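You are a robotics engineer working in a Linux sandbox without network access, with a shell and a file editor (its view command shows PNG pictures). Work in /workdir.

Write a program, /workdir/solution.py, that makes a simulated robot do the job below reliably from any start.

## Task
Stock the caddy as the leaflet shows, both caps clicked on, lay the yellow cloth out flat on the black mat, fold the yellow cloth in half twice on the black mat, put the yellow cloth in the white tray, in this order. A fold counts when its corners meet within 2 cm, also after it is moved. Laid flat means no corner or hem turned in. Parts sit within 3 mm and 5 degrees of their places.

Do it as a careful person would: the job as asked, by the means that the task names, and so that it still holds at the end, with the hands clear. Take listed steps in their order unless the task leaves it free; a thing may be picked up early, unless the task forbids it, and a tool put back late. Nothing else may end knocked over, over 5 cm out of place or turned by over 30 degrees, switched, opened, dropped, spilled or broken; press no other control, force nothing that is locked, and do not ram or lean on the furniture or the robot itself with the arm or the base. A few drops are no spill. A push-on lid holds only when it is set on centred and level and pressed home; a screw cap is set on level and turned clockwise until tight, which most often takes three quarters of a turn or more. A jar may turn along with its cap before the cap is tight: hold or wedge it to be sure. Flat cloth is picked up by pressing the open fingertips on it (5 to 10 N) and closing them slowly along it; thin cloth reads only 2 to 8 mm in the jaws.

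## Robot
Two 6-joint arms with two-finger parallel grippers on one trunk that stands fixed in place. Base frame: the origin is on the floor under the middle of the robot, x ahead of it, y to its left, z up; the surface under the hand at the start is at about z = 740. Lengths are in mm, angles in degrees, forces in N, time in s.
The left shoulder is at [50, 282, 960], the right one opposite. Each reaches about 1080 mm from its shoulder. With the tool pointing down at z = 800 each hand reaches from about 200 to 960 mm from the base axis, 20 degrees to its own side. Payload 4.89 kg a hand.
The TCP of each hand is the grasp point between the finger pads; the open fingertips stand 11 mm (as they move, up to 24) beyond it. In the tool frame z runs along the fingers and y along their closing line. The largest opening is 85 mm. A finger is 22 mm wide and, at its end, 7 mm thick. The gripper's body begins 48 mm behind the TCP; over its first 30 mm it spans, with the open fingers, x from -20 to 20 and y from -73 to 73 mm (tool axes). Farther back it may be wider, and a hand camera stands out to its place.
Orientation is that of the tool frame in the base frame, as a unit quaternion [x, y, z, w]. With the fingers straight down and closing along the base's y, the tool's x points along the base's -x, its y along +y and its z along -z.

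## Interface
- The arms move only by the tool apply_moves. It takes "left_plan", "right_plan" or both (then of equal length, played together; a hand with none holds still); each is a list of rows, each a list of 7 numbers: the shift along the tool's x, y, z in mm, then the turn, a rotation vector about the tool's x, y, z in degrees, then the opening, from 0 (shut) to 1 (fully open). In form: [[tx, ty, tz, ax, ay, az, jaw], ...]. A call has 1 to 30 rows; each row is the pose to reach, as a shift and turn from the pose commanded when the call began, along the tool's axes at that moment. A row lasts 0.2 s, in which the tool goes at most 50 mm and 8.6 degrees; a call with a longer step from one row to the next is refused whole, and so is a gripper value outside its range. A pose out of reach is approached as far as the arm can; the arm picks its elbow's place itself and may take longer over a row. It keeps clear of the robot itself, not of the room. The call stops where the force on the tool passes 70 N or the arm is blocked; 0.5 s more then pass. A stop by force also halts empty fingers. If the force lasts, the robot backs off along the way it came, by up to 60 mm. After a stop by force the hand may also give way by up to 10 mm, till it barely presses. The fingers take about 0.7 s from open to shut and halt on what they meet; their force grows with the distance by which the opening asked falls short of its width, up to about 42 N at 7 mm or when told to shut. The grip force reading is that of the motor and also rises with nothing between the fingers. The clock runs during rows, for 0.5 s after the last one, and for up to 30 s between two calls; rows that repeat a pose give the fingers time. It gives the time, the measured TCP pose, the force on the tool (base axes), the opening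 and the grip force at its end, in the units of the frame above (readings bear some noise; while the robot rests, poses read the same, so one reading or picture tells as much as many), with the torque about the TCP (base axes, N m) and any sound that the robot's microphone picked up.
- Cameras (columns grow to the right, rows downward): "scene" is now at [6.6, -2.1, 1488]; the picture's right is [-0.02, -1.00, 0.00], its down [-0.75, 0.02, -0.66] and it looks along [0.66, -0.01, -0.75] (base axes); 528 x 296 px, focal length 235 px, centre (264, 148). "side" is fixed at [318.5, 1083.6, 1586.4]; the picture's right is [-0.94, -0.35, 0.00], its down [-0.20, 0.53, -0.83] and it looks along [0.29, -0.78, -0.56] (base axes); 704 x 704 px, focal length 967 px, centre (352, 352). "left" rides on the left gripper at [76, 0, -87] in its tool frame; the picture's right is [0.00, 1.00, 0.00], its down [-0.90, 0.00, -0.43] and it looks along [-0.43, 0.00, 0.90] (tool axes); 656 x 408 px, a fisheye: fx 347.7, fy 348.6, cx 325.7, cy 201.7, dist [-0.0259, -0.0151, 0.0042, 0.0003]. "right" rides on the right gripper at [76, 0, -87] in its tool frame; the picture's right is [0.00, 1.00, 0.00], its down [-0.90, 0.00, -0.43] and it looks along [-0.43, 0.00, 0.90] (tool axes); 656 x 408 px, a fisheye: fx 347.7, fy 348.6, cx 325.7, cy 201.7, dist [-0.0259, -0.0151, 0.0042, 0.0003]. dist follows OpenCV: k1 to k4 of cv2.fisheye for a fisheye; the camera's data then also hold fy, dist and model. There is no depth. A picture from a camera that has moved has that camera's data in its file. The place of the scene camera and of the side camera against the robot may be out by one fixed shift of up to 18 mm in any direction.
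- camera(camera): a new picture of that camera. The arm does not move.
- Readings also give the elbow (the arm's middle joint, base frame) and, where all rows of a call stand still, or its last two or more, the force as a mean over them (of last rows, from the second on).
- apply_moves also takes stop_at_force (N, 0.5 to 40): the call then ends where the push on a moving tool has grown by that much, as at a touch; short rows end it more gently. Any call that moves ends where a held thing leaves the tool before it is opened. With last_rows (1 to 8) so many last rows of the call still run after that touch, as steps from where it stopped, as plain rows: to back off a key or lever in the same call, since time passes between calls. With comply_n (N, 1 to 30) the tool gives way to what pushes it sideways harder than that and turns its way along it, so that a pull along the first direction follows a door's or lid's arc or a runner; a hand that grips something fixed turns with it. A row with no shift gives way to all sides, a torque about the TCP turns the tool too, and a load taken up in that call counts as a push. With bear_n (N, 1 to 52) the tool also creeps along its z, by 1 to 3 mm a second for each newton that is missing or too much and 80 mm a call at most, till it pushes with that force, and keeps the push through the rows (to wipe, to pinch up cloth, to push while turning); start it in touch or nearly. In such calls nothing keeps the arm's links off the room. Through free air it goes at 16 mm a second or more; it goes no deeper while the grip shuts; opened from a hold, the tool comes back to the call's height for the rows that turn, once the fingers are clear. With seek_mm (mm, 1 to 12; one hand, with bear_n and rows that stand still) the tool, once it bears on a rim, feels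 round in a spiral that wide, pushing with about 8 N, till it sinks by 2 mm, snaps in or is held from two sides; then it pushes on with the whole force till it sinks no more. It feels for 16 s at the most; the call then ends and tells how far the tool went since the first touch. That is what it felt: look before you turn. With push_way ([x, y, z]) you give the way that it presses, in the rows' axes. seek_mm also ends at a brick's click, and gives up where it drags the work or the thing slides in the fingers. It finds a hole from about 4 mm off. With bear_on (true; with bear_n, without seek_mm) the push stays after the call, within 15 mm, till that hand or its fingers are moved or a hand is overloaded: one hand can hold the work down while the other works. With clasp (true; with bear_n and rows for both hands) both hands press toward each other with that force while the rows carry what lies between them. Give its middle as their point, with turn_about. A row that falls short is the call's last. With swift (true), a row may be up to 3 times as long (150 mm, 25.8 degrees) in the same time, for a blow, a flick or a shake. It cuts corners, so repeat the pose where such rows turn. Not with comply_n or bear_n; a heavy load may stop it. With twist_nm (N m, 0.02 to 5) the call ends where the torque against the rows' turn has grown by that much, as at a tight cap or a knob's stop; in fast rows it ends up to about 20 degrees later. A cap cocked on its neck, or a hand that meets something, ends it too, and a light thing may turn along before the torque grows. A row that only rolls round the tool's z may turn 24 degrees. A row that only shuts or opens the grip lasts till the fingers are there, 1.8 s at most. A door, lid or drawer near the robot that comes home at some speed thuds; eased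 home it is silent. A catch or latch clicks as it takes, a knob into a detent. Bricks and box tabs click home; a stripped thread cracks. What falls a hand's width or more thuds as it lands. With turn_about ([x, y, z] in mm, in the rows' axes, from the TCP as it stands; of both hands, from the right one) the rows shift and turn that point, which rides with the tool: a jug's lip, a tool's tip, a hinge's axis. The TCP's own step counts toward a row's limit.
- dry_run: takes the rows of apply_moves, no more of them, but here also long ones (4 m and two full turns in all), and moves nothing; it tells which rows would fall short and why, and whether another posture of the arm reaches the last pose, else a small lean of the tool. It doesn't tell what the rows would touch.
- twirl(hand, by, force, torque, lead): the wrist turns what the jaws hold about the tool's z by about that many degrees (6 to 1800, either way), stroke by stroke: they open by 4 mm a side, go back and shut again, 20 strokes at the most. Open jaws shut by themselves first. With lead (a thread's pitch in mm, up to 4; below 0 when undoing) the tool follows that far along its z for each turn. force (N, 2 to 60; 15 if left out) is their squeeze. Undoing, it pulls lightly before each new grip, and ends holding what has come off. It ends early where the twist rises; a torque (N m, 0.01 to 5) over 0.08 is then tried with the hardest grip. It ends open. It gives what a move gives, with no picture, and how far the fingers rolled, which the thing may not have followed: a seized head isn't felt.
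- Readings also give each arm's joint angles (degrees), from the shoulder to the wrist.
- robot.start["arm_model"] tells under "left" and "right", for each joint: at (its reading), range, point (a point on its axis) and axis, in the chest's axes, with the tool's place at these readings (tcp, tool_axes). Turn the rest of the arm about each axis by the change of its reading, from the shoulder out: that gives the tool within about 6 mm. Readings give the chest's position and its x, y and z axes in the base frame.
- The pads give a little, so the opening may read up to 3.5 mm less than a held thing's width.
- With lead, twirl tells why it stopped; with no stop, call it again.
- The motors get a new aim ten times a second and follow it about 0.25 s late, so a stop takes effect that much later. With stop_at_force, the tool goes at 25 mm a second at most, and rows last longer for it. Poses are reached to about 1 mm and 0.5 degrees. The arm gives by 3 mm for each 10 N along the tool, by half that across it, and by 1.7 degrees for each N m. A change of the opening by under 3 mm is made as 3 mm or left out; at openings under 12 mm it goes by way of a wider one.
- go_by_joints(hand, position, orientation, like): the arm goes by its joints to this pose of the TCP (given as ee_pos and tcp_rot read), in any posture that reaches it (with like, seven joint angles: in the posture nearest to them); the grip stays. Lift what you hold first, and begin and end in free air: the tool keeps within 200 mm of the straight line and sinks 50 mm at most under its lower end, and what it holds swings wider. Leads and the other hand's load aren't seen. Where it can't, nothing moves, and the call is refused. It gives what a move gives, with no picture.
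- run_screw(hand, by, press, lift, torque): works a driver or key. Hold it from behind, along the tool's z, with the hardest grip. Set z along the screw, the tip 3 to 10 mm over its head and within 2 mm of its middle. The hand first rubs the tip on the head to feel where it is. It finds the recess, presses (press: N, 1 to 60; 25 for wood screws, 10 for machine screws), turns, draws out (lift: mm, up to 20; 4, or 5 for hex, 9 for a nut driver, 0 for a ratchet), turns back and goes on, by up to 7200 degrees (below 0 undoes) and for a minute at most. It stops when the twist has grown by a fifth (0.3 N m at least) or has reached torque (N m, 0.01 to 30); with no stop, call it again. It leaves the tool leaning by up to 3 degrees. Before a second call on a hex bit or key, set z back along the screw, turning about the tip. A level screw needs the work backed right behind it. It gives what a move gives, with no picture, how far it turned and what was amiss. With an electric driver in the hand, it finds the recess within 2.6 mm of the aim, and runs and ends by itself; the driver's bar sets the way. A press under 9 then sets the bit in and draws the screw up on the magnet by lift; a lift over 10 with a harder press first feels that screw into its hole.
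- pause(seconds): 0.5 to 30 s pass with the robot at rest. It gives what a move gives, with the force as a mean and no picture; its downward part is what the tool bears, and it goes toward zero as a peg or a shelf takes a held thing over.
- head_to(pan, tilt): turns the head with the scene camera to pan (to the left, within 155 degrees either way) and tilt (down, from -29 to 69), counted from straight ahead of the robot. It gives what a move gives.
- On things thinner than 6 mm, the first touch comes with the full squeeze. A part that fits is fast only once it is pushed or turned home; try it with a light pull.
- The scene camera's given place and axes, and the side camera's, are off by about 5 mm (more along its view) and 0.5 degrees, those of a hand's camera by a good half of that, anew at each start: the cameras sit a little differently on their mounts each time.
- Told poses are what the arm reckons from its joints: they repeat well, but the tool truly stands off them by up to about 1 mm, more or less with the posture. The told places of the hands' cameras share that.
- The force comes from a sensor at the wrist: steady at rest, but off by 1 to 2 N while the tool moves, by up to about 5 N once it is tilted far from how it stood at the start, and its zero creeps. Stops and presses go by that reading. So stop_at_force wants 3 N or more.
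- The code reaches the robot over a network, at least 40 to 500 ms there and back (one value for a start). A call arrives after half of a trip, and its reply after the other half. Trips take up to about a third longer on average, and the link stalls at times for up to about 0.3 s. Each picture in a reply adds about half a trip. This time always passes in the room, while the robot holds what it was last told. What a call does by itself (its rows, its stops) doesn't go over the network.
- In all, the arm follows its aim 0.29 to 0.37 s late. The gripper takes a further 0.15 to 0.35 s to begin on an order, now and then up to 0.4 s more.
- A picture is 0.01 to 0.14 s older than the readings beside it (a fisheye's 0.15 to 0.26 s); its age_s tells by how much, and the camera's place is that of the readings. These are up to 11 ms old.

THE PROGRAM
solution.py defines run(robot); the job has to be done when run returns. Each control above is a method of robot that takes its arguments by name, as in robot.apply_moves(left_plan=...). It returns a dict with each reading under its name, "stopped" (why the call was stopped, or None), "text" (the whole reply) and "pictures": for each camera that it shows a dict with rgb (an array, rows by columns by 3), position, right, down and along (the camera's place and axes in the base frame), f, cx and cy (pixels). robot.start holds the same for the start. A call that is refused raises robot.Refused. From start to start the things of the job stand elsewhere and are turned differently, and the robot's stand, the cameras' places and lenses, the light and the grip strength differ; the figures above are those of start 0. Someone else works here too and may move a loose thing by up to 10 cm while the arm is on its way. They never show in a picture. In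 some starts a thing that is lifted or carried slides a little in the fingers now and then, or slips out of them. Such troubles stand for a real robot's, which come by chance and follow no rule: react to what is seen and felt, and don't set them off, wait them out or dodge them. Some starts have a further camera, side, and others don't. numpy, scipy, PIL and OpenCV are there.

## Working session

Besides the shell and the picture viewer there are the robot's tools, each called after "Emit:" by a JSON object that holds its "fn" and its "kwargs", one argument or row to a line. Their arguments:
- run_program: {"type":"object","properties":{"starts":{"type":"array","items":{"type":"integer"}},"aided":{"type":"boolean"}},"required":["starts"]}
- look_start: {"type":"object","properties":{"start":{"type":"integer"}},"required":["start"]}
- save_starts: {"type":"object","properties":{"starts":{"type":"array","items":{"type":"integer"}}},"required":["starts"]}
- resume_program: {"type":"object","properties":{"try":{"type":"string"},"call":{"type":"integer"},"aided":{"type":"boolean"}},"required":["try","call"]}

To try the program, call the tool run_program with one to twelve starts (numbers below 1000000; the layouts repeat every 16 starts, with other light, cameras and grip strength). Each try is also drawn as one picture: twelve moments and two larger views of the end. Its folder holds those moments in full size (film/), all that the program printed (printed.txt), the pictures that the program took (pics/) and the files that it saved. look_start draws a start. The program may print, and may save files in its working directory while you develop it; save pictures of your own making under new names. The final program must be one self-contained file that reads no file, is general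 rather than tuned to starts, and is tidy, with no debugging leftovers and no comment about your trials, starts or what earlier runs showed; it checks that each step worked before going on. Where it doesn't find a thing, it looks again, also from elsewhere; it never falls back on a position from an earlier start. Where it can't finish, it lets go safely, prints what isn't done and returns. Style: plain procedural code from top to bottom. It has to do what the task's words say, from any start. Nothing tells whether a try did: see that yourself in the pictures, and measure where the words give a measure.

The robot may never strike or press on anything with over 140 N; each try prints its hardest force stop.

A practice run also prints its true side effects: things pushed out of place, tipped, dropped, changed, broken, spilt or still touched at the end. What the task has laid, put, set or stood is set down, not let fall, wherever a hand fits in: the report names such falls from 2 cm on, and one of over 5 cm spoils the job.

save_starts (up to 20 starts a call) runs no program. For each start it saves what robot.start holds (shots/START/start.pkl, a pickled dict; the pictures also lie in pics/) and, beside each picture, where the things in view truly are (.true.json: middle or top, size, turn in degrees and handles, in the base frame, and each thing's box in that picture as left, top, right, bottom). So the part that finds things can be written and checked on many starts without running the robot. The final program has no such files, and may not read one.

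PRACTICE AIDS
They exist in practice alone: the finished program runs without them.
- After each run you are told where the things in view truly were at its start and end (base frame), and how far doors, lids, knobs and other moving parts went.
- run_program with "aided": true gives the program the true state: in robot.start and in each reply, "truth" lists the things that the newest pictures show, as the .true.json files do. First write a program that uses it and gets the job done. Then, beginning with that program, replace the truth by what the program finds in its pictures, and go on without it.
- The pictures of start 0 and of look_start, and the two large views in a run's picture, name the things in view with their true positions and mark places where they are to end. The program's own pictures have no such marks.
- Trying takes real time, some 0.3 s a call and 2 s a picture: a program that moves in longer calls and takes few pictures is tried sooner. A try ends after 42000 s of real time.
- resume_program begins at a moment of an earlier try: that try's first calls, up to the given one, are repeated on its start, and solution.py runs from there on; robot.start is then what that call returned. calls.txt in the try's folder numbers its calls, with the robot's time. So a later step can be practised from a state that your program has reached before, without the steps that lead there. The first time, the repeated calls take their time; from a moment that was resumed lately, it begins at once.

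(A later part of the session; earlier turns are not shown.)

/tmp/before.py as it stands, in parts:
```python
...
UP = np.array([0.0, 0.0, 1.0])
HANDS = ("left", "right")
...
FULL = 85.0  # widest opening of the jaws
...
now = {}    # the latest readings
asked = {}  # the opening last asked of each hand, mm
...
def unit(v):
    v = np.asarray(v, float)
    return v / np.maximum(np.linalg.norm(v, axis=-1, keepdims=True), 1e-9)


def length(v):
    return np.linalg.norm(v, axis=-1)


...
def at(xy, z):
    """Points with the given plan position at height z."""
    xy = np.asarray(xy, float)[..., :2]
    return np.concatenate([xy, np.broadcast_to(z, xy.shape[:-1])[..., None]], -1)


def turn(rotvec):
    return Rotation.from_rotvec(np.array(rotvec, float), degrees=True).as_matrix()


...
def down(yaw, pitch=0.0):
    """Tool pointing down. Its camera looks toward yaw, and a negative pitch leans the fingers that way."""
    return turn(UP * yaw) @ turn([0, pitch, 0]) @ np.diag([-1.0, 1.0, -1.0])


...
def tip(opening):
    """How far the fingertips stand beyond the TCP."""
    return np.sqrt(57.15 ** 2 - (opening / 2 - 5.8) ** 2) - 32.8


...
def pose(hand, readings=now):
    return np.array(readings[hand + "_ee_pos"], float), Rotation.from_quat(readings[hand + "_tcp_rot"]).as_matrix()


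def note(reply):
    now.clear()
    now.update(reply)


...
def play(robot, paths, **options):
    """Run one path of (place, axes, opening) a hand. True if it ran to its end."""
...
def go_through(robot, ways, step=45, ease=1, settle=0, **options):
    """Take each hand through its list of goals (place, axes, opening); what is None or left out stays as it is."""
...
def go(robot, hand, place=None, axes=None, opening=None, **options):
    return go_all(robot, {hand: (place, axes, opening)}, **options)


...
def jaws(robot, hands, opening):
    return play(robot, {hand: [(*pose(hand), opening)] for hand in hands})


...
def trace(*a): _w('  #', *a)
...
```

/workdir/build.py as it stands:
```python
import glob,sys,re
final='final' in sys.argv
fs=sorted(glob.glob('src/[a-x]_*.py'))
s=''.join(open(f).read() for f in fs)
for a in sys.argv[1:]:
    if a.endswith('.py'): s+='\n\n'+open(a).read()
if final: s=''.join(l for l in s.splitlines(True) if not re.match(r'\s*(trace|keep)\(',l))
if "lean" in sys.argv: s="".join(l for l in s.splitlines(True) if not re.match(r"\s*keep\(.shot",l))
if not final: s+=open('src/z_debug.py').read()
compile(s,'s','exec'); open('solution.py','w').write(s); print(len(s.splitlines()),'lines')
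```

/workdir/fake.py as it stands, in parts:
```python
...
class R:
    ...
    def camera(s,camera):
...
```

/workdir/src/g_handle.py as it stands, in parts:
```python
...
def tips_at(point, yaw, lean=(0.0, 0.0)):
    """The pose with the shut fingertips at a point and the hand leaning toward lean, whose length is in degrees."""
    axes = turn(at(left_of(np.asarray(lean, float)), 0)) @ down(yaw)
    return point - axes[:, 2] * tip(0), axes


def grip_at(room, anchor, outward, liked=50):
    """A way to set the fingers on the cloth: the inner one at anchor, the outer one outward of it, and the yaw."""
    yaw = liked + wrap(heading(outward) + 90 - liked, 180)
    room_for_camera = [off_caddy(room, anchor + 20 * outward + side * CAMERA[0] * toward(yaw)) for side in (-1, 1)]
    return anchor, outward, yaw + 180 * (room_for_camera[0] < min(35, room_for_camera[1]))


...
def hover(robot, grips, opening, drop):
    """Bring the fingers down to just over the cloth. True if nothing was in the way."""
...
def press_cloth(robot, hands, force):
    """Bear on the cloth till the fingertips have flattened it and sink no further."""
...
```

```bash
cd /workdir; cat t34.py audit.py stages.py; python3 t34.py 157
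```

```text
exec(open('audit.py').read().split("    print(st,")[0]+"""    print(st,' '.join('%d:%.2f'%s[:2]+('(%.0f|%.0f)'%(S.turned_in(s[2]),S.sides_of(S.quad_of(s[2])).min()) if s[1]>0.85 else '') for s in states))
""")
"""audit.py RUN [starts]: top views of the last flat / once folded / twice folded / final state of unaided tries"""
import sys,glob,json,numpy as np,cv2,importlib.util
spec=importlib.util.spec_from_file_location('S','solution_118.py'); S=importlib.util.module_from_spec(spec); spec.loader.exec_module(S)
np.set_printoptions(precision=0,suppress=True,linewidth=200)
from scipy.spatial.transform import Rotation
def load(f):
    j=json.load(open(f)); j['rgb']=cv2.imread(f[:-4]+'png')[...,::-1].copy()
    A=np.array([j['right'],j['down'],j['along']]).T
    T=np.array([[0,1,0],[-0.9028,0,-0.4302],[-0.4302,0,0.9028]]).T
    R=Rotation.from_matrix(A@T.T)
    rd={'right_ee_pos':np.array(j['position'])-R.as_matrix()@S.CAMERA,'right_tcp_rot':R.as_quat(),'right_width':60}
    return S.make_view(j,'right',rd)
S.mount['right']=np.zeros(6)
rows=[]
for d in sorted(glob.glob('runs/%s_*'%sys.argv[1])):
    st=d.split('start')[1]
    if sys.argv[2:] and st not in sys.argv[2:]: continue
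    fs=sorted(glob.glob(d+'/pics/*_right.json'),key=lambda f:int(f.split('/')[-1].split('_')[0]))[1:]
    S.balance([load(f) for f in fs[:2]])
    G=[];last=-9
    for f in fs:
        n=int(f.split('/')[-1].split('_')[0])
        if abs(json.load(open(f))['position'][2]-1170)<3:
            if n-last>3: G.append([])
            G[-1].append((n,f)); last=n
    states=[]
    for g in G:
        V=[load(f) for _,f in g]
        o,_=S.trace_outline(V,np.array([250,-700]),np.array([1200,500]))
        if o is None: continue
        c=(o.min(0)+o.max(0))/2; gr=S.at(S.plan_grid(c-190,c+191,1.9)[:200,:200],S.MAT+2)
        w=[S.shown(v,gr)*S.unit(v['position']-gr)[...,2]**16+1e-12 for v in V]
        im=(sum(a[...,None]*S.sample(v['rgb'],S.project(v,gr)) for a,v in zip(w,V))/sum(w)[...,None]).astype(np.uint8)[::-1,::-1,::-1].copy()
        cv2.putText(im,'%s:%d'%(st,g[0][0]),(2,12),0,0.4,(0,0,255),1)
        states.append((g[0][0],S.area_of(o)/290**2,o,im))
    print(st,' '.join('%d:%.2f'%s[:2] for s in states))
    flat=[k for k,s in enumerate(states) if s[1]>0.94 and S.turned_in(s[2])<22]
    if not flat: continue
    k=flat[-1]
    if k-1 in flat and states[k-1][1]>states[k][1]-0.01: k-=1
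    half=[j for j in range(k,len(states)) if states[j][1]<0.62][:1]; q=[j for j in range(k,len(states)) if states[j][1]<0.35][:1]
    print('    flat',states[k][0],'turned_in %.1f'%S.turned_in(states[k][2]),S.sides_of(S.quad_of(states[k][2])),*[S.sides_of(S.quad_of(states[j][2])) for j in half+q])
    ims=[states[j][3] for j in [k]+half+q+[-1]]
    rows.append(np.hstack((ims+[np.zeros_like(ims[0])]*4)[:4]))
if len(rows)%2: rows.append(np.zeros_like(rows[0]))
cv2.imwrite('v/audit.png',np.vstack([np.hstack(rows[i:i+2]) for i in range(0,len(rows),2)]))
"""stages.py RUN starts: all top views after the cloth first lay open"""
exec(open('audit.py').read().replace('c-190,c+191,1.9)[:200,:200]','c-R,c+R+1,R/130)[:260,:260]').replace("c=(o.min(0)","R=185 if S.area_of(o)>0.33*290**2 else 110; c=(o.min(0)").replace("R=Rot","RR=Rot").replace("R.as_","RR.as_").split("    print(st,")[0]+"""    ims=[s[3] for s in states[-7:]]; ims+=[np.zeros_like(ims[0])]
    rows+= [np.hstack(ims[:4]),np.hstack(ims[4:])]
cv2.imwrite('v/audit.png',np.vstack(rows))
""")
1024 207:0.23 227:0.31 279:0.29 366:1.02(3|287) 381:1.01(5|288) 399:0.53 413:0.50 435:0.26 451:0.26 475:0.26
1025 180:0.33 270:1.04(5|293) 284:1.02(5|290) 302:0.52 317:0.51 335:0.27 351:0.27 371:0.27
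1026 200:0.20 295:1.03(4|292) 308:1.01(5|288) 331:0.52 345:0.52 367:0.27 383:0.28 401:0.27 425:0.26
1027 185:0.20 394:1.01(4|288) 408:0.99(6|283) 430:0.51 445:0.48 462:0.26 478:0.26 502:0.25
1028 189:0.22 279:1.02(2|291) 293:1.01(6|290) 311:0.51 326:0.51 344:0.26 360:0.27 374:0.27 394:0.26
1029 178:0.19 296:1.00(6|285) 310:0.99(6|283) 328:0.51 343:0.50 361:0.26 376:0.26 397:0.25
1030 175:0.27 195:0.62 306:1.04(8|292) 322:1.04(7|292) 336:1.01(7|288) 358:0.53 373:0.51 395:0.27 411:0.27 435:0.27
1031 217:0.21 379:0.99(4|280) 393:0.97(5|282) 411:0.51 426:0.49 443:0.25 459:0.25 483:0.25
1032 183:0.21 340:1.02(5|285) 354:1.00(6|282) 376:0.52 391:0.49 409:0.27 425:0.27 442:0.27 466:0.26
1033 181:0.18 361:1.02(5|288) 375:1.01(7|286) 393:0.52 407:0.51 429:0.26 445:0.27 469:0.26
1034 184:0.17 275:1.01(4|291) 289:1.00(6|287) 311:0.52 326:0.50 348:0.27 364:0.27 389:0.25
1035 192:0.22 350:1.04(17|294) 365:1.03(17|292) 379:1.02(17|292) 396:1.04(17|294) 410:1.04(17|293) 534:1.03(6|291) 550:1.04(8|295) 564:1.02(8|292) 585:0.53 600:0.51 622:0.27 637:0.27 661:0.26
```

```bash
cd /workdir && python3 audit.py 157 >/dev/null && cp v/audit.png v/audit157.png && python3 stages.py 157 1035
```

```text
(no output)
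```

View /workdir/v/audit157.png

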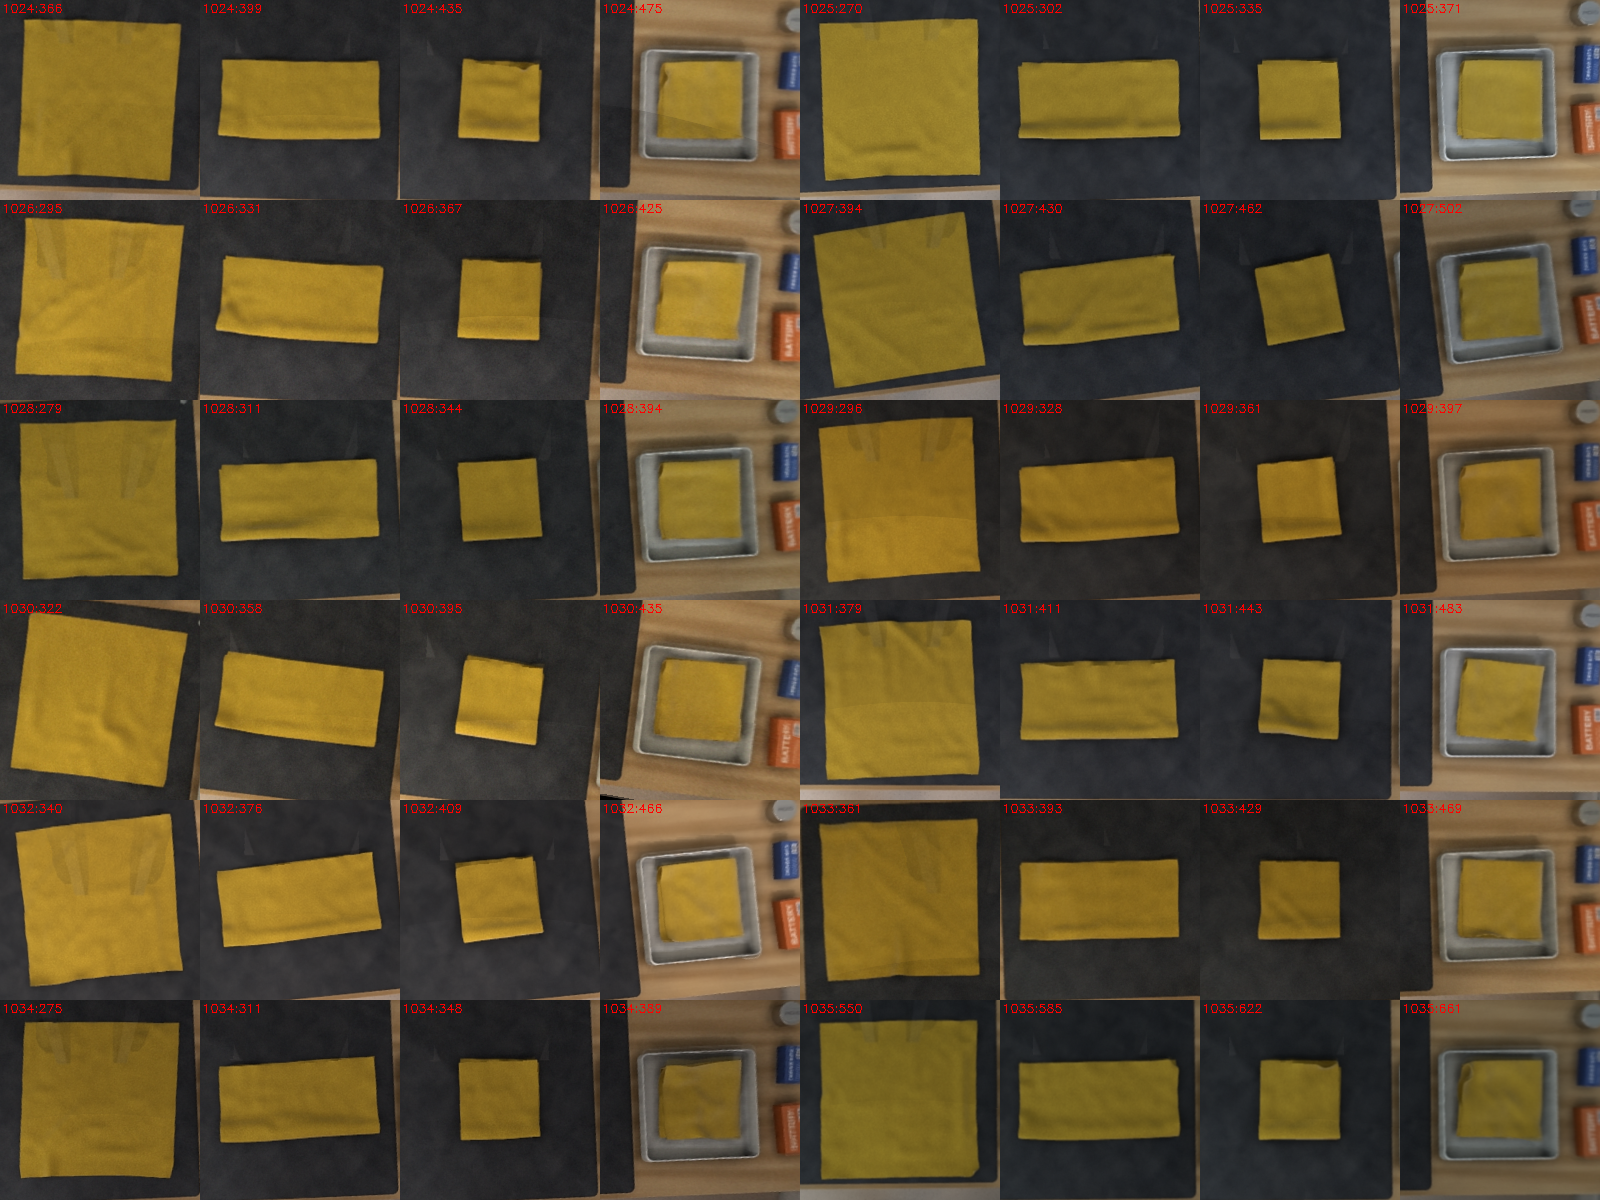

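View /workdir/v/audit.png

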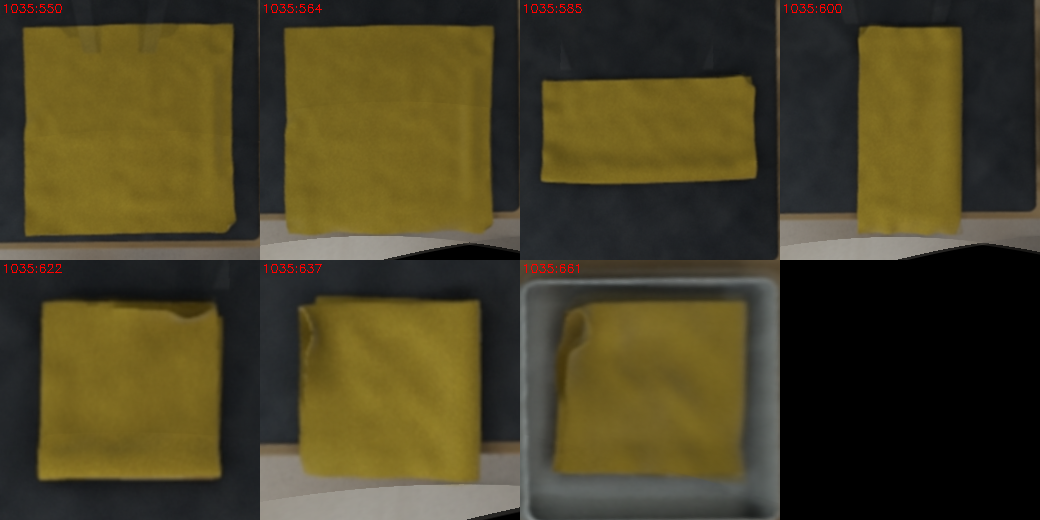

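```bash
cd /workdir && cp -r src src_old13; grep camera runs/157_start1035/calls.txt | awk '$1>455' | awk '{printf "%s:%s ", $1,$2}'; echo; ls runs/157_start1035/pics/*.png | sed 's/.*\///; s/.png//' | awk -F_ '$1>500' | tr '\n' ' '; echo; grep -n "def find_mat" -A28 src/c_vision.py; grep -n "def look_from" -A12 src/c_vision.py
```

```text
458:1106.9 477:1163.0 479:1165.7 483:1173.1 493:1191.9 495:1194.6 498:1201.0 506:1217.4 508:1220.1 510:1223.3 512:1226.7 514:1232.4 520:1248.1 521:1248.5 527:1263.0 529:1265.8 532:1273.0 541:1295.9 543:1298.6 545:1301.8 547:1305.1 549:1310.9 555:1327.0 556:1327.3 562:1342.5 564:1345.2 566:1348.6 569:1356.2 577:1372.4 579:1375.2 581:1378.3 583:1381.6 585:1387.5 592:1408.4 593:1408.8 600:1429.3 602:1432.2 
511_left 514_left 534_right 536_right 540_right 550_right 552_right 555_right 564_right 566_right 568_right 570_right 572_right 578_left 579_right 585_right 588_right 591_right 600_right 602_right 604_right 606_right 608_right 614_left 615_right 622_right 624_right 626_right 629_right 637_right 639_right 641_right 643_right 645_right 653_left 654_right 661_right 663_right 
242:def find_mat(robot, hand):
243-    """Find the mat with this hand's camera and calibrate that on it. Gives its middle and axes."""
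244-    side, views = SIDE[hand], []
245-    for place, yaw, pitch in (((610, 130 * side, 1150), -90 * side, 12), ((520, 0, 1150), 0, 5),
246-                              ((680, 0, 1150), 0, 15), ((560, -80 * side, 1150), -90 * side, 12)):
247-        views.append(look_from(robot, hand, place, yaw, pitch))
248-        if len(views) == 2:
249-            balance(views)
250-        if len(views) >= 2:
251-            middle, yaw, score = match_plan(views, "black", MAT, (200, -500), (1100, 500), mat_pattern, 360, range(-30, 31, 2), 5)
252-            if score > 0.3:
253-                break
254-    else:
255-        raise Stuck("the black mat was not found")
256-    close = look_both_ways(robot, hand, on_mat((at(middle, MAT), turn(UP * yaw)), -185, 205 * side), 980)
257-    # Other edges run close beside the mat's, so the fit begins from many guesses.
258-    slack, fits = [10, 10, 0.05, 0.05, 0.05, 3], []
259-    for off in plan_grid((-9, -9), (10, 10), 9).reshape(-1, 2):
260-        for askew in (-1.5, 0, 1.5):
261-            mount[hand] = np.zeros(6)
262-            *mat, _ = fit_edges(views, mat_edges, at(middle + off, MAT), turn(UP * (yaw + askew)), slack, (9, 6, 4, 2.5, 1.5), True)
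263-            *mat, met = fit_edges(views + close, mat_edges, *mat, slack, (6, 4, 2.5, 1.5), True)
264-            fits.append((met, mat, mount[hand]))
265-    met, mat, mount[hand] = max(fits, key=lambda fit: fit[0])
266-    trace("mat", hand, score, mat[0], heading(mat[1][:, 0]), met, mount[hand], neutral[hand])
267-    return mat
268-
269-
270-def on_mat(mat, x, y):
28:def look_from(robot, hand, place, yaw, pitch=0.0):
29-    """Put the hand's camera at this place, or as near as it reaches, and take a picture."""
30-    axes = down(yaw, pitch)
31-    place = place - axes @ CAMERA
32-    while overreach(hand, place, axes[:, 2]) > 0:
33-        place = place + 10 * at(unit(ARM_BASE[hand] - place[:2]), 0)
34-    go(robot, hand, place, axes, settle=2)
35-    return look(robot, hand)
36-
37-
38-def look_both_ways(robot, hand, spot, z):
39-    """Two opposite views of one spot, which between them show how the camera sits on the hand."""
40-    yaws = middle_yaw(hand, spot) + np.array([-85, 85])
```

```bash
cd /workdir && cat > x_e19.py <<'EOF'
def T_(robot, cam="right"):
    return {t["name"]: t for t in robot.camera(camera=cam)["truth"]}
def run(robot):
    note(robot.start)
    for hand in HANDS: asked[hand] = FULL
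    T = T_(robot); k = np.array(T["yellow cloth"]["own_corners"]); i = k[:, 2].argmax()
    room = dict(caddy=(np.array([624., 347, 758]), turn(UP * -39)))
    ideal = (k[i - 1] + k[(i + 1) % 4] - k[i - 2])[:2]; outward = unit(ideal - k[i - 2][:2]); hand = "right"
    def show(w):
        t = T_(robot)["yellow cloth"]; c = np.array(t["own_corners"])
        trace("REL", w, (c - k).round().astype(int).tolist(), "z", c[:, 2] - 743, "diag %.0f" % length((c[i] - c[i - 2])[:2]), t["lies_open"], now[hand + "_width"])
    show("start")
    hinge, far, lean, back, low = VARIANT
    spot = k[i][:2] + (5 - hinge) * outward
    grip = grip_at(room, spot - 22 * outward, outward, 0); yaw = grip[2]
    hover(robot, {hand: grip}, 44, 0)
    press_cloth(robot, [hand], 5)
    level = pose(hand)[0][2] - tip(44)
    play(robot, {hand: [(at(spot, level + 3 + tip(w)), down(yaw), w) for w in (44, 36, 28, 20, 12, 0, 0, 0, 0)]})
    show("pinched")
    def way(*S): return go_through(robot, {hand: [tips_at(at(spot + x * outward, level + z), yaw, l * outward) for x, z, l in S]}, step=15, settle=2)
    way((-15, 28, 0), (-0.7 * far, 28, lean), (-far, low, lean))
    show("over")
    way((-0.7 * far, 28, lean), (-15, 28, back), (4, 9, back))
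    jaws(robot, [hand], 16)
    go_through(robot, {hand: [(pose(hand)[0] + at(22 * outward, 8),), (pose(hand)[0] + at(26 * outward, 40),)]}, step=8)
    go(robot, hand, at(spot, 860), down(yaw), settle=2)
    show("end")

VARIANT = (17, 70, 0, 45, 7)
EOF
cat > v19.sh <<'EOF'
#!/bin/bash
sed -i "s/^VARIANT = .*/VARIANT = ($1)/" x_e19.py; python3 build.py x_e19.py >/dev/null
EOF
chmod +x v19.sh; ./v19.sh "17, 70, 0, 45, 7"
```

```text
(no output)
```

Emit:
{"fn": "resume_program", "kwargs": {
  "try": "157_start1035",
  "call": 495,
  "aided": true
}}

```text
start 1035: the program ran to its end; ended at 1228 s after 17 calls; force stops 0; side effects: none; picture: runs/158_start1035/film.png
truly, at the start (base frame, mm): cleaning caddy middle [624.0, 347.0, 758.0], turned -39.0 degrees; screen spray middle [757.0, 410.0, 792.0], turned 102.0 degrees; dusting brush middle [837.0, 482.0, 787.0], turned 87.0 degrees; swab tube middle [496.0, 387.0, 773.0], turned -35.0 degrees; spray cap middle [579.0, 457.0, 754.0], turned 111.0 degrees; swab tube top middle [524.0, 451.0, 750.0], turned 31.0 degrees; yellow cloth middle [916.0, -341.0, 761.0], its own corners [[905.0, -341.0, 741.0], [1033.0, -357.0, 742.0], [865.0, -395.0, 768.0], [814.0, -316.0, 741.0]], 22% lying open; black mat top [692.0, 84.0, 742.0], turned -90.0 degrees; white tray top [624.0, -281.0, 744.0], turned -90.0 degrees; white tray middle [624.0, -281.0, 752.0], turned -90.0 degrees; bit packet middle [695.0, -461.0, 748.0], turned -4.0 degrees; battery packet middle [575.0, -462.0, 748.0], turned 3.0 degrees; pick tin middle [790.0, -460.0, 748.0], turned -90.0 degrees; teal kit box inner wall middle [671.0, -585.0, 741.0], turned to -0.0 degrees (shut 90.0, open 0.0); teal kit box wall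 top middle [671.0, -614.0, 741.0], turned to -0.0 degrees (shut 90.0, open 0.0)
truly, at the end (base frame, mm): cleaning caddy middle [624.0, 347.0, 758.0], turned -39.0 degrees; screen spray middle [588.0, 378.0, 798.0], turned 103.0 degrees; dusting brush middle [626.0, 347.0, 794.0], turned 87.0 degrees; swab tube middle [662.0, 318.0, 781.0], turned -36.0 degrees; spray cap middle [588.0, 379.0, 841.0], turned -58.0 degrees; swab tube top middle [662.0, 319.0, 815.0], turned -174.0 degrees; yellow cloth middle [622.0, 20.0, 744.0], its own corners [[771.0, -127.0, 743.0], [483.0, -120.0, 752.0], [471.0, 165.0, 746.0], [767.0, 169.0, 746.0]], 100% lying open; black mat top [692.0, 84.0, 742.0], turned -90.0 degrees; white tray top [624.0, -281.0, 744.0], turned -90.0 degrees; white tray middle [624.0, -281.0, 752.0], turned -90.0 degrees; battery packet middle [575.0, -462.0, 748.0], turned 3.0 degrees; bit packet middle [695.0, -461.0, 748.0], turned -4.0 degrees
truly, parts that move: teal kit box inner wall turns from 90 (shut) to 0 (open) degrees: -0 at the start, -0 to -0 on the way, -0 at the end; teal kit box wall top turns from 90 (shut) to 0 (open) degrees: -0 at the start, -0 to -0 on the way, -0 at the end; teal kit box right front ear turns from 90 (shut) to 0 (open) degrees: -0 at the start, -0 to -0 on the way, -0 at the end; teal kit box front wall turns from 90 (shut) to 0 (open) degrees: -0 at the start, -0 to -0 on the way, -0 at the end; teal kit box left front ear turns from 90 (shut) to 0 (open) degrees: -0 at the start, -0 to -0 on the way, -0 at the end
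```

```bash
cd /workdir && grep REL runs/158_start1035/log.txt; grep -v -E "CAM|#" runs/158_start1035/log.txt | cut -c1-140
```

```text
  # REL start [[0, 0, 0], [0, 0, 0], [0, 0, 0], [0, 0, 0]] z [0. 9. 3. 3.] diag 401 1.00 14.00
  # REL pinched [[0, 0, 0], [8, 9, 0], [0, 0, 0], [0, 0, 0]] z [0. 9. 3. 3.] diag 389 0.99 2.00
  # REL over [[0, 0, 0], [56, 61, 6], [0, 0, 0], [0, 0, 0]] z [ 0. 15.  3.  3.] diag 318 0.95 2.00
  # REL end [[0, 0, 0], [-4, -2, 0], [0, 0, 0], [0, 0, 0]] z [0. 9. 3. 3.] diag 405 1.00 15.50
3 hover/go_through 11 t1199 2s r [495.1, -110.2, 815.2] F[0, 0, 2] w44.0 g0  
4 hover/go_through 8 t1201 1s r [495.4, -109.6, 775.7] F[0, -1, 1] w44.0 g0  
5 press_cloth 9 t1204 2s r [495.1, -109.8, 770.3] F[0, 0, 1] w44.0 g0  
6 press_cloth 4 t1206 1s r [495.2, -109.7, 767.4] F[1, 0, 1] w44.0 g0  
7 press_cloth 4 t1208 3s r [495.5, -109.7, 765.4] F[1, 0, 4] w44.0 g0  
8 press_cloth 4 t1209 3s r [495.6, -109.6, 765.2] F[0, 0, 4] w44.0 g0  
9  9 t1213 8s r [495.7, -109.6, 768.8] F[0, -1, 0] w2.0 g22  
11 way/go_through 9 t1217 7s r [543.4, -58.4, 774.4] F[0, -2, 1] w2.0 g22  
13 way/go_through 12 t1220 10s r [481.2, -125.0, 769.4] F[-3, 0, 2] w1.5 g22  
14 jaws 1 t1222 4s r [481.2, -125.0, 769.3] F[-3, 0, 1] w15.5 g0  
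15 go_through 7 t1224 3s r [463.3, -143.5, 808.7] F[-2, 1, 1] w15.5 g0  
16 go_through 8 t1227 2s r [494.8, -109.9, 860.7] F[0, -2, 1] w15.5 g0  
real time 52.42
```

```bash
cd /workdir && cat > pv.py <<'EOF'
import sys,glob,cv2,numpy as np
fs=sorted(glob.glob('runs/%s_*/pics/*_right.png'%sys.argv[1]))[-int(sys.argv[2]):]
ims=[cv2.resize(np.uint8(np.clip((cv2.imread(f)[90:330,208:448]/255)**.7*290,0,255)),(400,400),interpolation=cv2.INTER_CUBIC) for f in fs]
cv2.imwrite('v/a.png',np.hstack(ims)); print(fs)
EOF
python3 pv.py 158 3
```

```text
['runs/158_start1035/pics/564_right.png', 'runs/158_start1035/pics/566_right.png', 'runs/158_start1035/pics/571_right.png']
```

View /workdir/v/a.png

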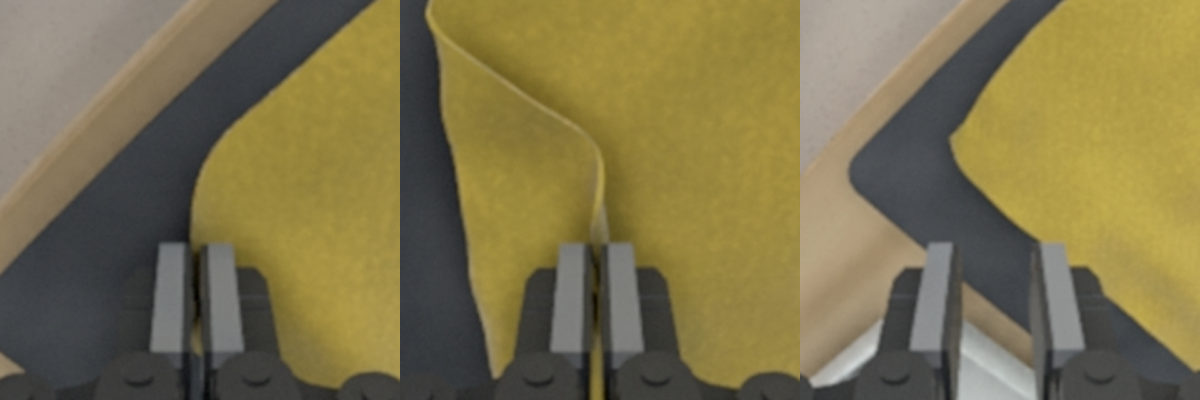

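```bash
cd /workdir && ./v19.sh "17, 80, 45, 45, 8"
```

```text
(no output)
```

Emit:
{"fn": "resume_program", "kwargs": {
  "try": "157_start1035",
  "call": 495,
  "aided": true
}}

```text
start 1035: the program ran to its end; ended at 1232 s after 17 calls; force stops 0; side effects: none; picture: runs/159_start1035/film.png
truly, at the start (base frame, mm): cleaning caddy middle [624.0, 347.0, 758.0], turned -39.0 degrees; screen spray middle [757.0, 410.0, 792.0], turned 102.0 degrees; dusting brush middle [837.0, 482.0, 787.0], turned 87.0 degrees; swab tube middle [496.0, 387.0, 773.0], turned -35.0 degrees; spray cap middle [579.0, 457.0, 754.0], turned 111.0 degrees; swab tube top middle [524.0, 451.0, 750.0], turned 31.0 degrees; yellow cloth middle [916.0, -341.0, 761.0], its own corners [[905.0, -341.0, 741.0], [1033.0, -357.0, 742.0], [865.0, -395.0, 768.0], [814.0, -316.0, 741.0]], 22% lying open; black mat top [692.0, 84.0, 742.0], turned -90.0 degrees; white tray top [624.0, -281.0, 744.0], turned -90.0 degrees; white tray middle [624.0, -281.0, 752.0], turned -90.0 degrees; bit packet middle [695.0, -461.0, 748.0], turned -4.0 degrees; battery packet middle [575.0, -462.0, 748.0], turned 3.0 degrees; pick tin middle [790.0, -460.0, 748.0], turned -90.0 degrees; teal kit box inner wall middle [671.0, -585.0, 741.0], turned to -0.0 degrees (shut 90.0, open 0.0); teal kit box wall top middle [671.0, -614.0, 741.0], turned to -0.0 degrees (shut 90.0, open 0.0)
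truly, at the end (base frame, mm): cleaning caddy middle [624.0, 347.0, 758.0], turned -39.0 degrees; screen spray middle [588.0, 378.0, 798.0], turned 103.0 degrees; dusting brush middle [626.0, 347.0, 794.0], turned 87.0 degrees; swab tube middle [662.0, 318.0, 781.0], turned -36.0 degrees; spray cap middle [588.0, 379.0, 841.0], turned -58.0 degrees; swab tube top middle [662.0, 319.0, 815.0], turned -174.0 degrees; yellow cloth middle [619.0, 15.0, 744.0], its own corners [[769.0, -129.0, 743.0], [483.0, -124.0, 752.0], [465.0, 158.0, 746.0], [761.0, 166.0, 746.0]], 99% lying open; black mat top [692.0, 84.0, 742.0], turned -90.0 degrees; white tray top [624.0, -281.0, 744.0], turned -90.0 degrees; white tray middle [624.0, -281.0, 752.0], turned -90.0 degrees; battery packet middle [575.0, -462.0, 748.0], turned 3.0 degrees; bit packet middle [695.0, -461.0, 748.0], turned -4.0 degrees
truly, parts that move: teal kit box inner wall turns from 90 (shut) to 0 (open) degrees: -0 at the start, -0 to -0 on the way, -0 at the end; teal kit box wall top turns from 90 (shut) to 0 (open) degrees: -0 at the start, -0 to -0 on the way, -0 at the end
```

```bash
cd /workdir && grep REL runs/159_start1035/log.txt; grep -E "way/" runs/159_start1035/log.txt | cut -c1-140; python3 pv.py 159 3
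```

```text
  # REL start [[0, 0, 0], [0, 0, 0], [0, 0, 0], [0, 0, 0]] z [0. 9. 3. 3.] diag 401 1.00 14.00
  # REL pinched [[-2, -2, 0], [6, 10, 4], [-2, -3, 0], [-3, -3, 0]] z [ 0. 13.  3.  3.] diag 385 0.99 2.80
  # REL over [[-2, -2, 0], [57, 63, 5], [-2, -3, 0], [-3, -3, 0]] z [ 0. 14.  3.  3.] diag 312 0.93 2.80
  # REL end [[-2, -2, 0], [-4, -6, 0], [-6, -7, 0], [-6, -3, 0]] z [0. 9. 3. 3.] diag 402 0.99 15.50
11 way/go_through 12 t1221 11s r [539.6, -64.1, 767.4] F[-4, 0, 1] w2.8 g6  
13 way/go_through 9 t1225 9s r [481.0, -124.4, 768.7] F[-2, 1, 1] w2.8 g5  
['runs/159_start1035/pics/564_right.png', 'runs/159_start1035/pics/566_right.png', 'runs/159_start1035/pics/571_right.png']
```

```bash
cd /workdir && sed -i 's/^    show("over")/    note(robot.pause(seconds=25)); show("over")/' x_e19.py && ./v19.sh "17, 95, 60, 45, 8"
```

```text
(no output)
```

Emit:
{"fn": "resume_program", "kwargs": {
  "try": "157_start1035",
  "call": 495,
  "aided": true
}}

```text
start 1035: the program ran to its end; ended at 1254 s after 18 calls; force stops 0; side effects: none; picture: runs/160_start1035/film.png
truly, at the start (base frame, mm): cleaning caddy middle [624.0, 347.0, 758.0], turned -39.0 degrees; screen spray middle [757.0, 410.0, 792.0], turned 102.0 degrees; dusting brush middle [837.0, 482.0, 787.0], turned 87.0 degrees; swab tube middle [496.0, 387.0, 773.0], turned -35.0 degrees; spray cap middle [579.0, 457.0, 754.0], turned 111.0 degrees; swab tube top middle [524.0, 451.0, 750.0], turned 31.0 degrees; yellow cloth middle [916.0, -341.0, 761.0], its own corners [[905.0, -341.0, 741.0], [1033.0, -357.0, 742.0], [865.0, -395.0, 768.0], [814.0, -316.0, 741.0]], 22% lying open; black mat top [692.0, 84.0, 742.0], turned -90.0 degrees; white tray top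 [624.0, -281.0, 744.0], turned -90.0 degrees; white tray middle [624.0, -281.0, 752.0], turned -90.0 degrees; bit packet middle [695.0, -461.0, 748.0], turned -4.0 degrees; battery packet middle [575.0, -462.0, 748.0], turned 3.0 degrees; pick tin middle [790.0, -460.0, 748.0], turned -90.0 degrees; teal kit box inner wall middle [671.0, -585.0, 741.0], turned to -0.0 degrees (shut 90.0, open 0.0); teal kit box wall top middle [671.0, -614.0, 741.0], turned to -0.0 degrees (shut 90.0, open 0.0)
truly, at the end (base frame, mm): cleaning caddy middle [624.0, 347.0, 758.0], turned -39.0 degrees; screen spray middle [588.0, 378.0, 798.0], turned 103.0 degrees; dusting brush middle [626.0, 347.0, 794.0], turned 87.0 degrees; swab tube middle [662.0, 318.0, 781.0], turned -36.0 degrees; spray cap middle [588.0, 379.0, 841.0], turned -58.0 degrees; swab tube top middle [662.0, 319.0, 815.0], turned -174.0 degrees; yellow cloth middle [622.0, 20.0, 744.0], its own corners [[771.0, -127.0, 743.0], [484.0, -123.0, 748.0], [471.0, 165.0, 746.0], [767.0, 169.0, 746.0]], 100% lying open; black mat top [692.0, 84.0, 742.0], turned -90.0 degrees; white tray top [624.0, -281.0, 744.0], turned -90.0 degrees; white tray middle [624.0, -281.0, 752.0], turned -90.0 degrees; battery packet middle [575.0, -462.0, 748.0], turned 3.0 degrees; bit packet middle [695.0, -461.0, 748.0], turned -4.0 degrees
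truly, parts that move: teal kit box inner wall turns from 90 (shut) to 0 (open) degrees: -0 at the start, -0 to -0 on the way, -0 at the end; teal kit box wall top turns from 90 (shut) to 0 (open) degrees: -0 at the start, -0 to -0 on the way, -0 at the end
```

```bash
cd /workdir && grep REL runs/160_start1035/log.txt; grep -E "way/" runs/160_start1035/log.txt | cut -c1-140; python3 pv.py 160 3
```

```text
  # REL start [[0, 0, 0], [0, 0, 0], [0, 0, 0], [0, 0, 0]] z [0. 9. 3. 3.] diag 401 1.00 14.00
  # REL pinched [[0, 0, 0], [7, 10, 0], [0, 0, 0], [0, 0, 0]] z [0. 9. 3. 3.] diag 389 0.99 2.00
  # REL over [[0, 0, 0], [69, 73, 3], [0, 0, 0], [0, 0, 0]] z [ 0. 12.  3.  3.] diag 301 0.94 1.50
  # REL end [[0, 0, 0], [-3, -5, -4], [0, 0, 0], [0, 0, 0]] z [0. 5. 3. 3.] diag 407 1.00 15.50
11 way/go_through 14 t1217 12s r [547.4, -56.0, 763.8] F[-4, 2, 4] w1.5 g22  
14 way/go_through 10 t1246 8s r [481.0, -124.8, 767.9] F[-3, 0, 1] w1.5 g22  
['runs/160_start1035/pics/564_right.png', 'runs/160_start1035/pics/567_right.png', 'runs/160_start1035/pics/572_right.png']
```

View /workdir/v/a.png

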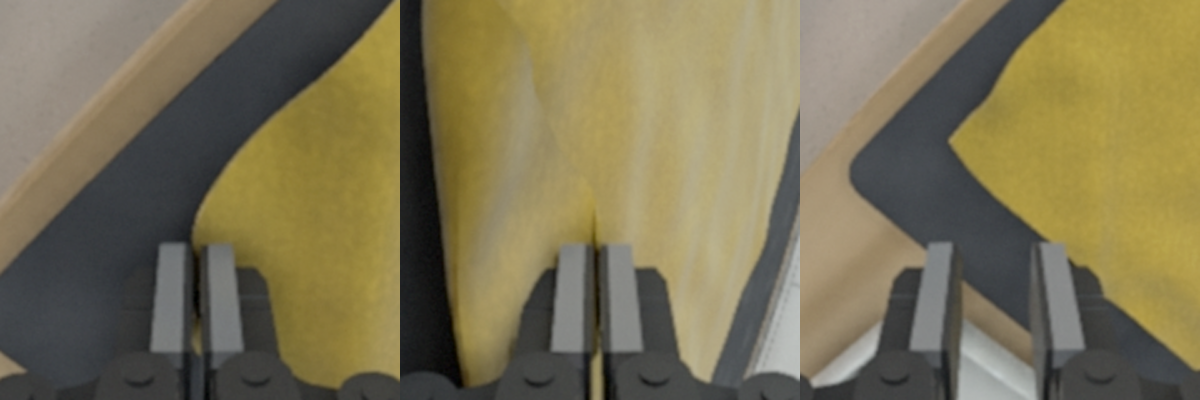

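```bash
cd /workdir && sed -i 's/^    note(robot.pause(seconds=25)); show("over")/    [note(robot.pause(seconds=s)) for s in waits]; show("over")/; s/hinge, far, lean, back, low = VARIANT/hinge, far, lean, back, low, *waits = VARIANT/' x_e19.py && ./v19.sh "17, 95, 60, 45, 8"
```

```text
(no output)
```

Emit:
{"fn": "resume_program", "kwargs": {
  "try": "157_start1035",
  "call": 495,
  "aided": true
}}

```text
start 1035: the program ran to its end; ended at 1227 s after 16 calls; force stops 0; side effects: none; picture: runs/161_start1035/film.png
truly, at the start (base frame, mm): cleaning caddy middle [624.0, 347.0, 758.0], turned -39.0 degrees; screen spray middle [757.0, 410.0, 792.0], turned 102.0 degrees; dusting brush middle [837.0, 482.0, 787.0], turned 87.0 degrees; swab tube middle [496.0, 387.0, 773.0], turned -35.0 degrees; spray cap middle [579.0, 457.0, 754.0], turned 111.0 degrees; swab tube top middle [524.0, 451.0, 750.0], turned 31.0 degrees; yellow cloth middle [916.0, -341.0, 761.0], its own corners [[905.0, -341.0, 741.0], [1033.0, -357.0, 742.0], [865.0, -395.0, 768.0], [814.0, -316.0, 741.0]], 22% lying open; black mat top [692.0, 84.0, 742.0], turned -90.0 degrees; white tray top [624.0, -281.0, 744.0], turned -90.0 degrees; white tray middle [624.0, -281.0, 752.0], turned -90.0 degrees; bit packet middle [695.0, -461.0, 748.0], turned -4.0 degrees; battery packet middle [575.0, -462.0, 748.0], turned 3.0 degrees; pick tin middle [790.0, -460.0, 748.0], turned -90.0 degrees; teal kit box inner wall middle [671.0, -585.0, 741.0], turned to -0.0 degrees (shut 90.0, open 0.0); teal kit box wall top middle [671.0, -614.0, 741.0], turned to -0.0 degrees (shut 90.0, open 0.0)
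truly, at the end (base frame, mm): cleaning caddy middle [624.0, 347.0, 758.0], turned -39.0 degrees; screen spray middle [588.0, 378.0, 798.0], turned 103.0 degrees; dusting brush middle [626.0, 347.0, 794.0], turned 87.0 degrees; swab tube middle [662.0, 318.0, 781.0], turned -36.0 degrees; spray cap middle [588.0, 379.0, 841.0], turned -58.0 degrees; swab tube top middle [662.0, 319.0, 815.0], turned -174.0 degrees; yellow cloth middle [623.0, 20.0, 744.0], its own corners [[771.0, -127.0, 743.0], [486.0, -120.0, 746.0], [471.0, 165.0, 746.0], [767.0, 169.0, 746.0]], 99% lying open; black mat top [692.0, 84.0, 742.0], turned -90.0 degrees; white tray top [624.0, -281.0, 744.0], turned -90.0 degrees; white tray middle [624.0, -281.0, 752.0], turned -90.0 degrees; battery packet middle [575.0, -462.0, 748.0], turned 3.0 degrees; bit packet middle [695.0, -461.0, 748.0], turned -4.0 degrees
truly, parts that move: teal kit box inner wall turns from 90 (shut) to 0 (open) degrees: -0 at the start, -0 to -0 on the way, -0 at the end; teal kit box wall top turns from 90 (shut) to 0 (open) degrees: -0 at the start, -0 to -0 on the way, -0 at the end
```

```bash
cd /workdir && ./v19.sh "17, 95, 35, 45, 6, 30, 30"
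```

```text
(no output)
```

Emit:
{"fn": "resume_program", "kwargs": {
  "try": "157_start1035",
  "call": 495,
  "aided": true
}}

```text
start 1035: the program ran to its end; ended at 1304 s after 19 calls; force stops 0; side effects: none; picture: runs/162_start1035/film.png
truly, at the start (base frame, mm): cleaning caddy middle [624.0, 347.0, 758.0], turned -39.0 degrees; screen spray middle [757.0, 410.0, 792.0], turned 102.0 degrees; dusting brush middle [837.0, 482.0, 787.0], turned 87.0 degrees; swab tube middle [496.0, 387.0, 773.0], turned -35.0 degrees; spray cap middle [579.0, 457.0, 754.0], turned 111.0 degrees; swab tube top middle [524.0, 451.0, 750.0], turned 31.0 degrees; yellow cloth middle [916.0, -341.0, 761.0], its own corners [[905.0, -341.0, 741.0], [1033.0, -357.0, 742.0], [865.0, -395.0, 768.0], [814.0, -316.0, 741.0]], 22% lying open; black mat top [692.0, 84.0, 742.0], turned -90.0 degrees; white tray top [624.0, -281.0, 744.0], turned -90.0 degrees; white tray middle [624.0, -281.0, 752.0], turned -90.0 degrees; bit packet middle [695.0, -461.0, 748.0], turned -4.0 degrees; battery packet middle [575.0, -462.0, 748.0], turned 3.0 degrees; pick tin middle [790.0, -460.0, 748.0], turned -90.0 degrees; teal kit box inner wall middle [671.0, -585.0, 741.0], turned to -0.0 degrees (shut 90.0, open 0.0); teal kit box wall top middle [671.0, -614.0, 741.0], turned to -0.0 degrees (shut 90.0, open 0.0)
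truly, at the end (base frame, mm): cleaning caddy middle [624.0, 347.0, 758.0], turned -39.0 degrees; screen spray middle [588.0, 378.0, 798.0], turned 103.0 degrees; dusting brush middle [626.0, 347.0, 794.0], turned 87.0 degrees; swab tube middle [662.0, 318.0, 781.0], turned -36.0 degrees; spray cap middle [588.0, 379.0, 841.0], turned -58.0 degrees; swab tube top middle [662.0, 319.0, 815.0], turned -174.0 degrees; yellow cloth middle [616.0, 14.0, 744.0], its own corners [[768.0, -129.0, 743.0], [483.0, -125.0, 753.0], [463.0, 156.0, 746.0], [758.0, 165.0, 746.0]], 100% lying open; black mat top [692.0, 84.0, 742.0], turned -90.0 degrees; white tray top [624.0, -281.0, 744.0], turned -90.0 degrees; white tray middle [624.0, -281.0, 752.0], turned -90.0 degrees; battery packet middle [575.0, -462.0, 748.0], turned 3.0 degrees; bit packet middle [695.0, -461.0, 748.0], turned -4.0 degrees
truly, parts that move: teal kit box inner wall turns from 90 (shut) to 0 (open) degrees: -0 at the start, -0 to -0 on the way, -0 at the end; teal kit box wall top turns from 90 (shut) to 0 (open) degrees: -0 at the start, -0 to -0 on the way, -0 at the end
```

```bash
cd /workdir && for r in 161 162; do grep -E "REL [poe]|way/" runs/${r}_start1035/log.txt | cut -c1-140; done
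```

```text
  # REL pinched [[0, 0, 0], [9, 8, 1], [0, 0, 0], [0, 0, 0]] z [ 0. 10.  3.  3.] diag 389 0.99 1.50
10 way/go_through 14 t1216 12s r [547.5, -56.5, 763.6] F[-5, 1, 3] w1.5 g22  
  # REL over [[0, 0, 0], [70, 70, 3], [0, 0, 0], [0, 0, 0]] z [ 0. 12.  3.  3.] diag 302 0.93 1.50
12 way/go_through 10 t1220 9s r [480.6, -124.4, 767.7] F[-4, 0, 1] w1.5 g22  
  # REL end [[0, 0, 0], [-1, -2, -6], [0, 0, 0], [0, 0, 0]] z [0. 3. 3. 3.] diag 403 0.99 15.50
  # REL pinched [[-1, -1, 0], [5, 11, 4], [-2, -3, 0], [-3, -2, 0]] z [ 0. 13.  3.  3.] diag 386 0.99 2.40
11 way/go_through 11 t1232 12s r [552.3, -50.8, 768.2] F[-3, 0, 1] w2.4 g22  
  # REL over [[-1, -1, 0], [67, 75, 6], [-2, -3, 0], [-3, -2, 0]] z [ 0. 15.  3.  3.] diag 297 0.90 2.40
15 way/go_through 10 t1297 11s r [481.1, -124.8, 769.0] F[-4, 1, 1] w2.4 g22  
  # REL end [[-3, -2, 0], [-4, -7, 1], [-8, -9, 0], [-9, -4, 0]] z [ 0. 10.  3.  3.] diag 400 1.00 16.40
```

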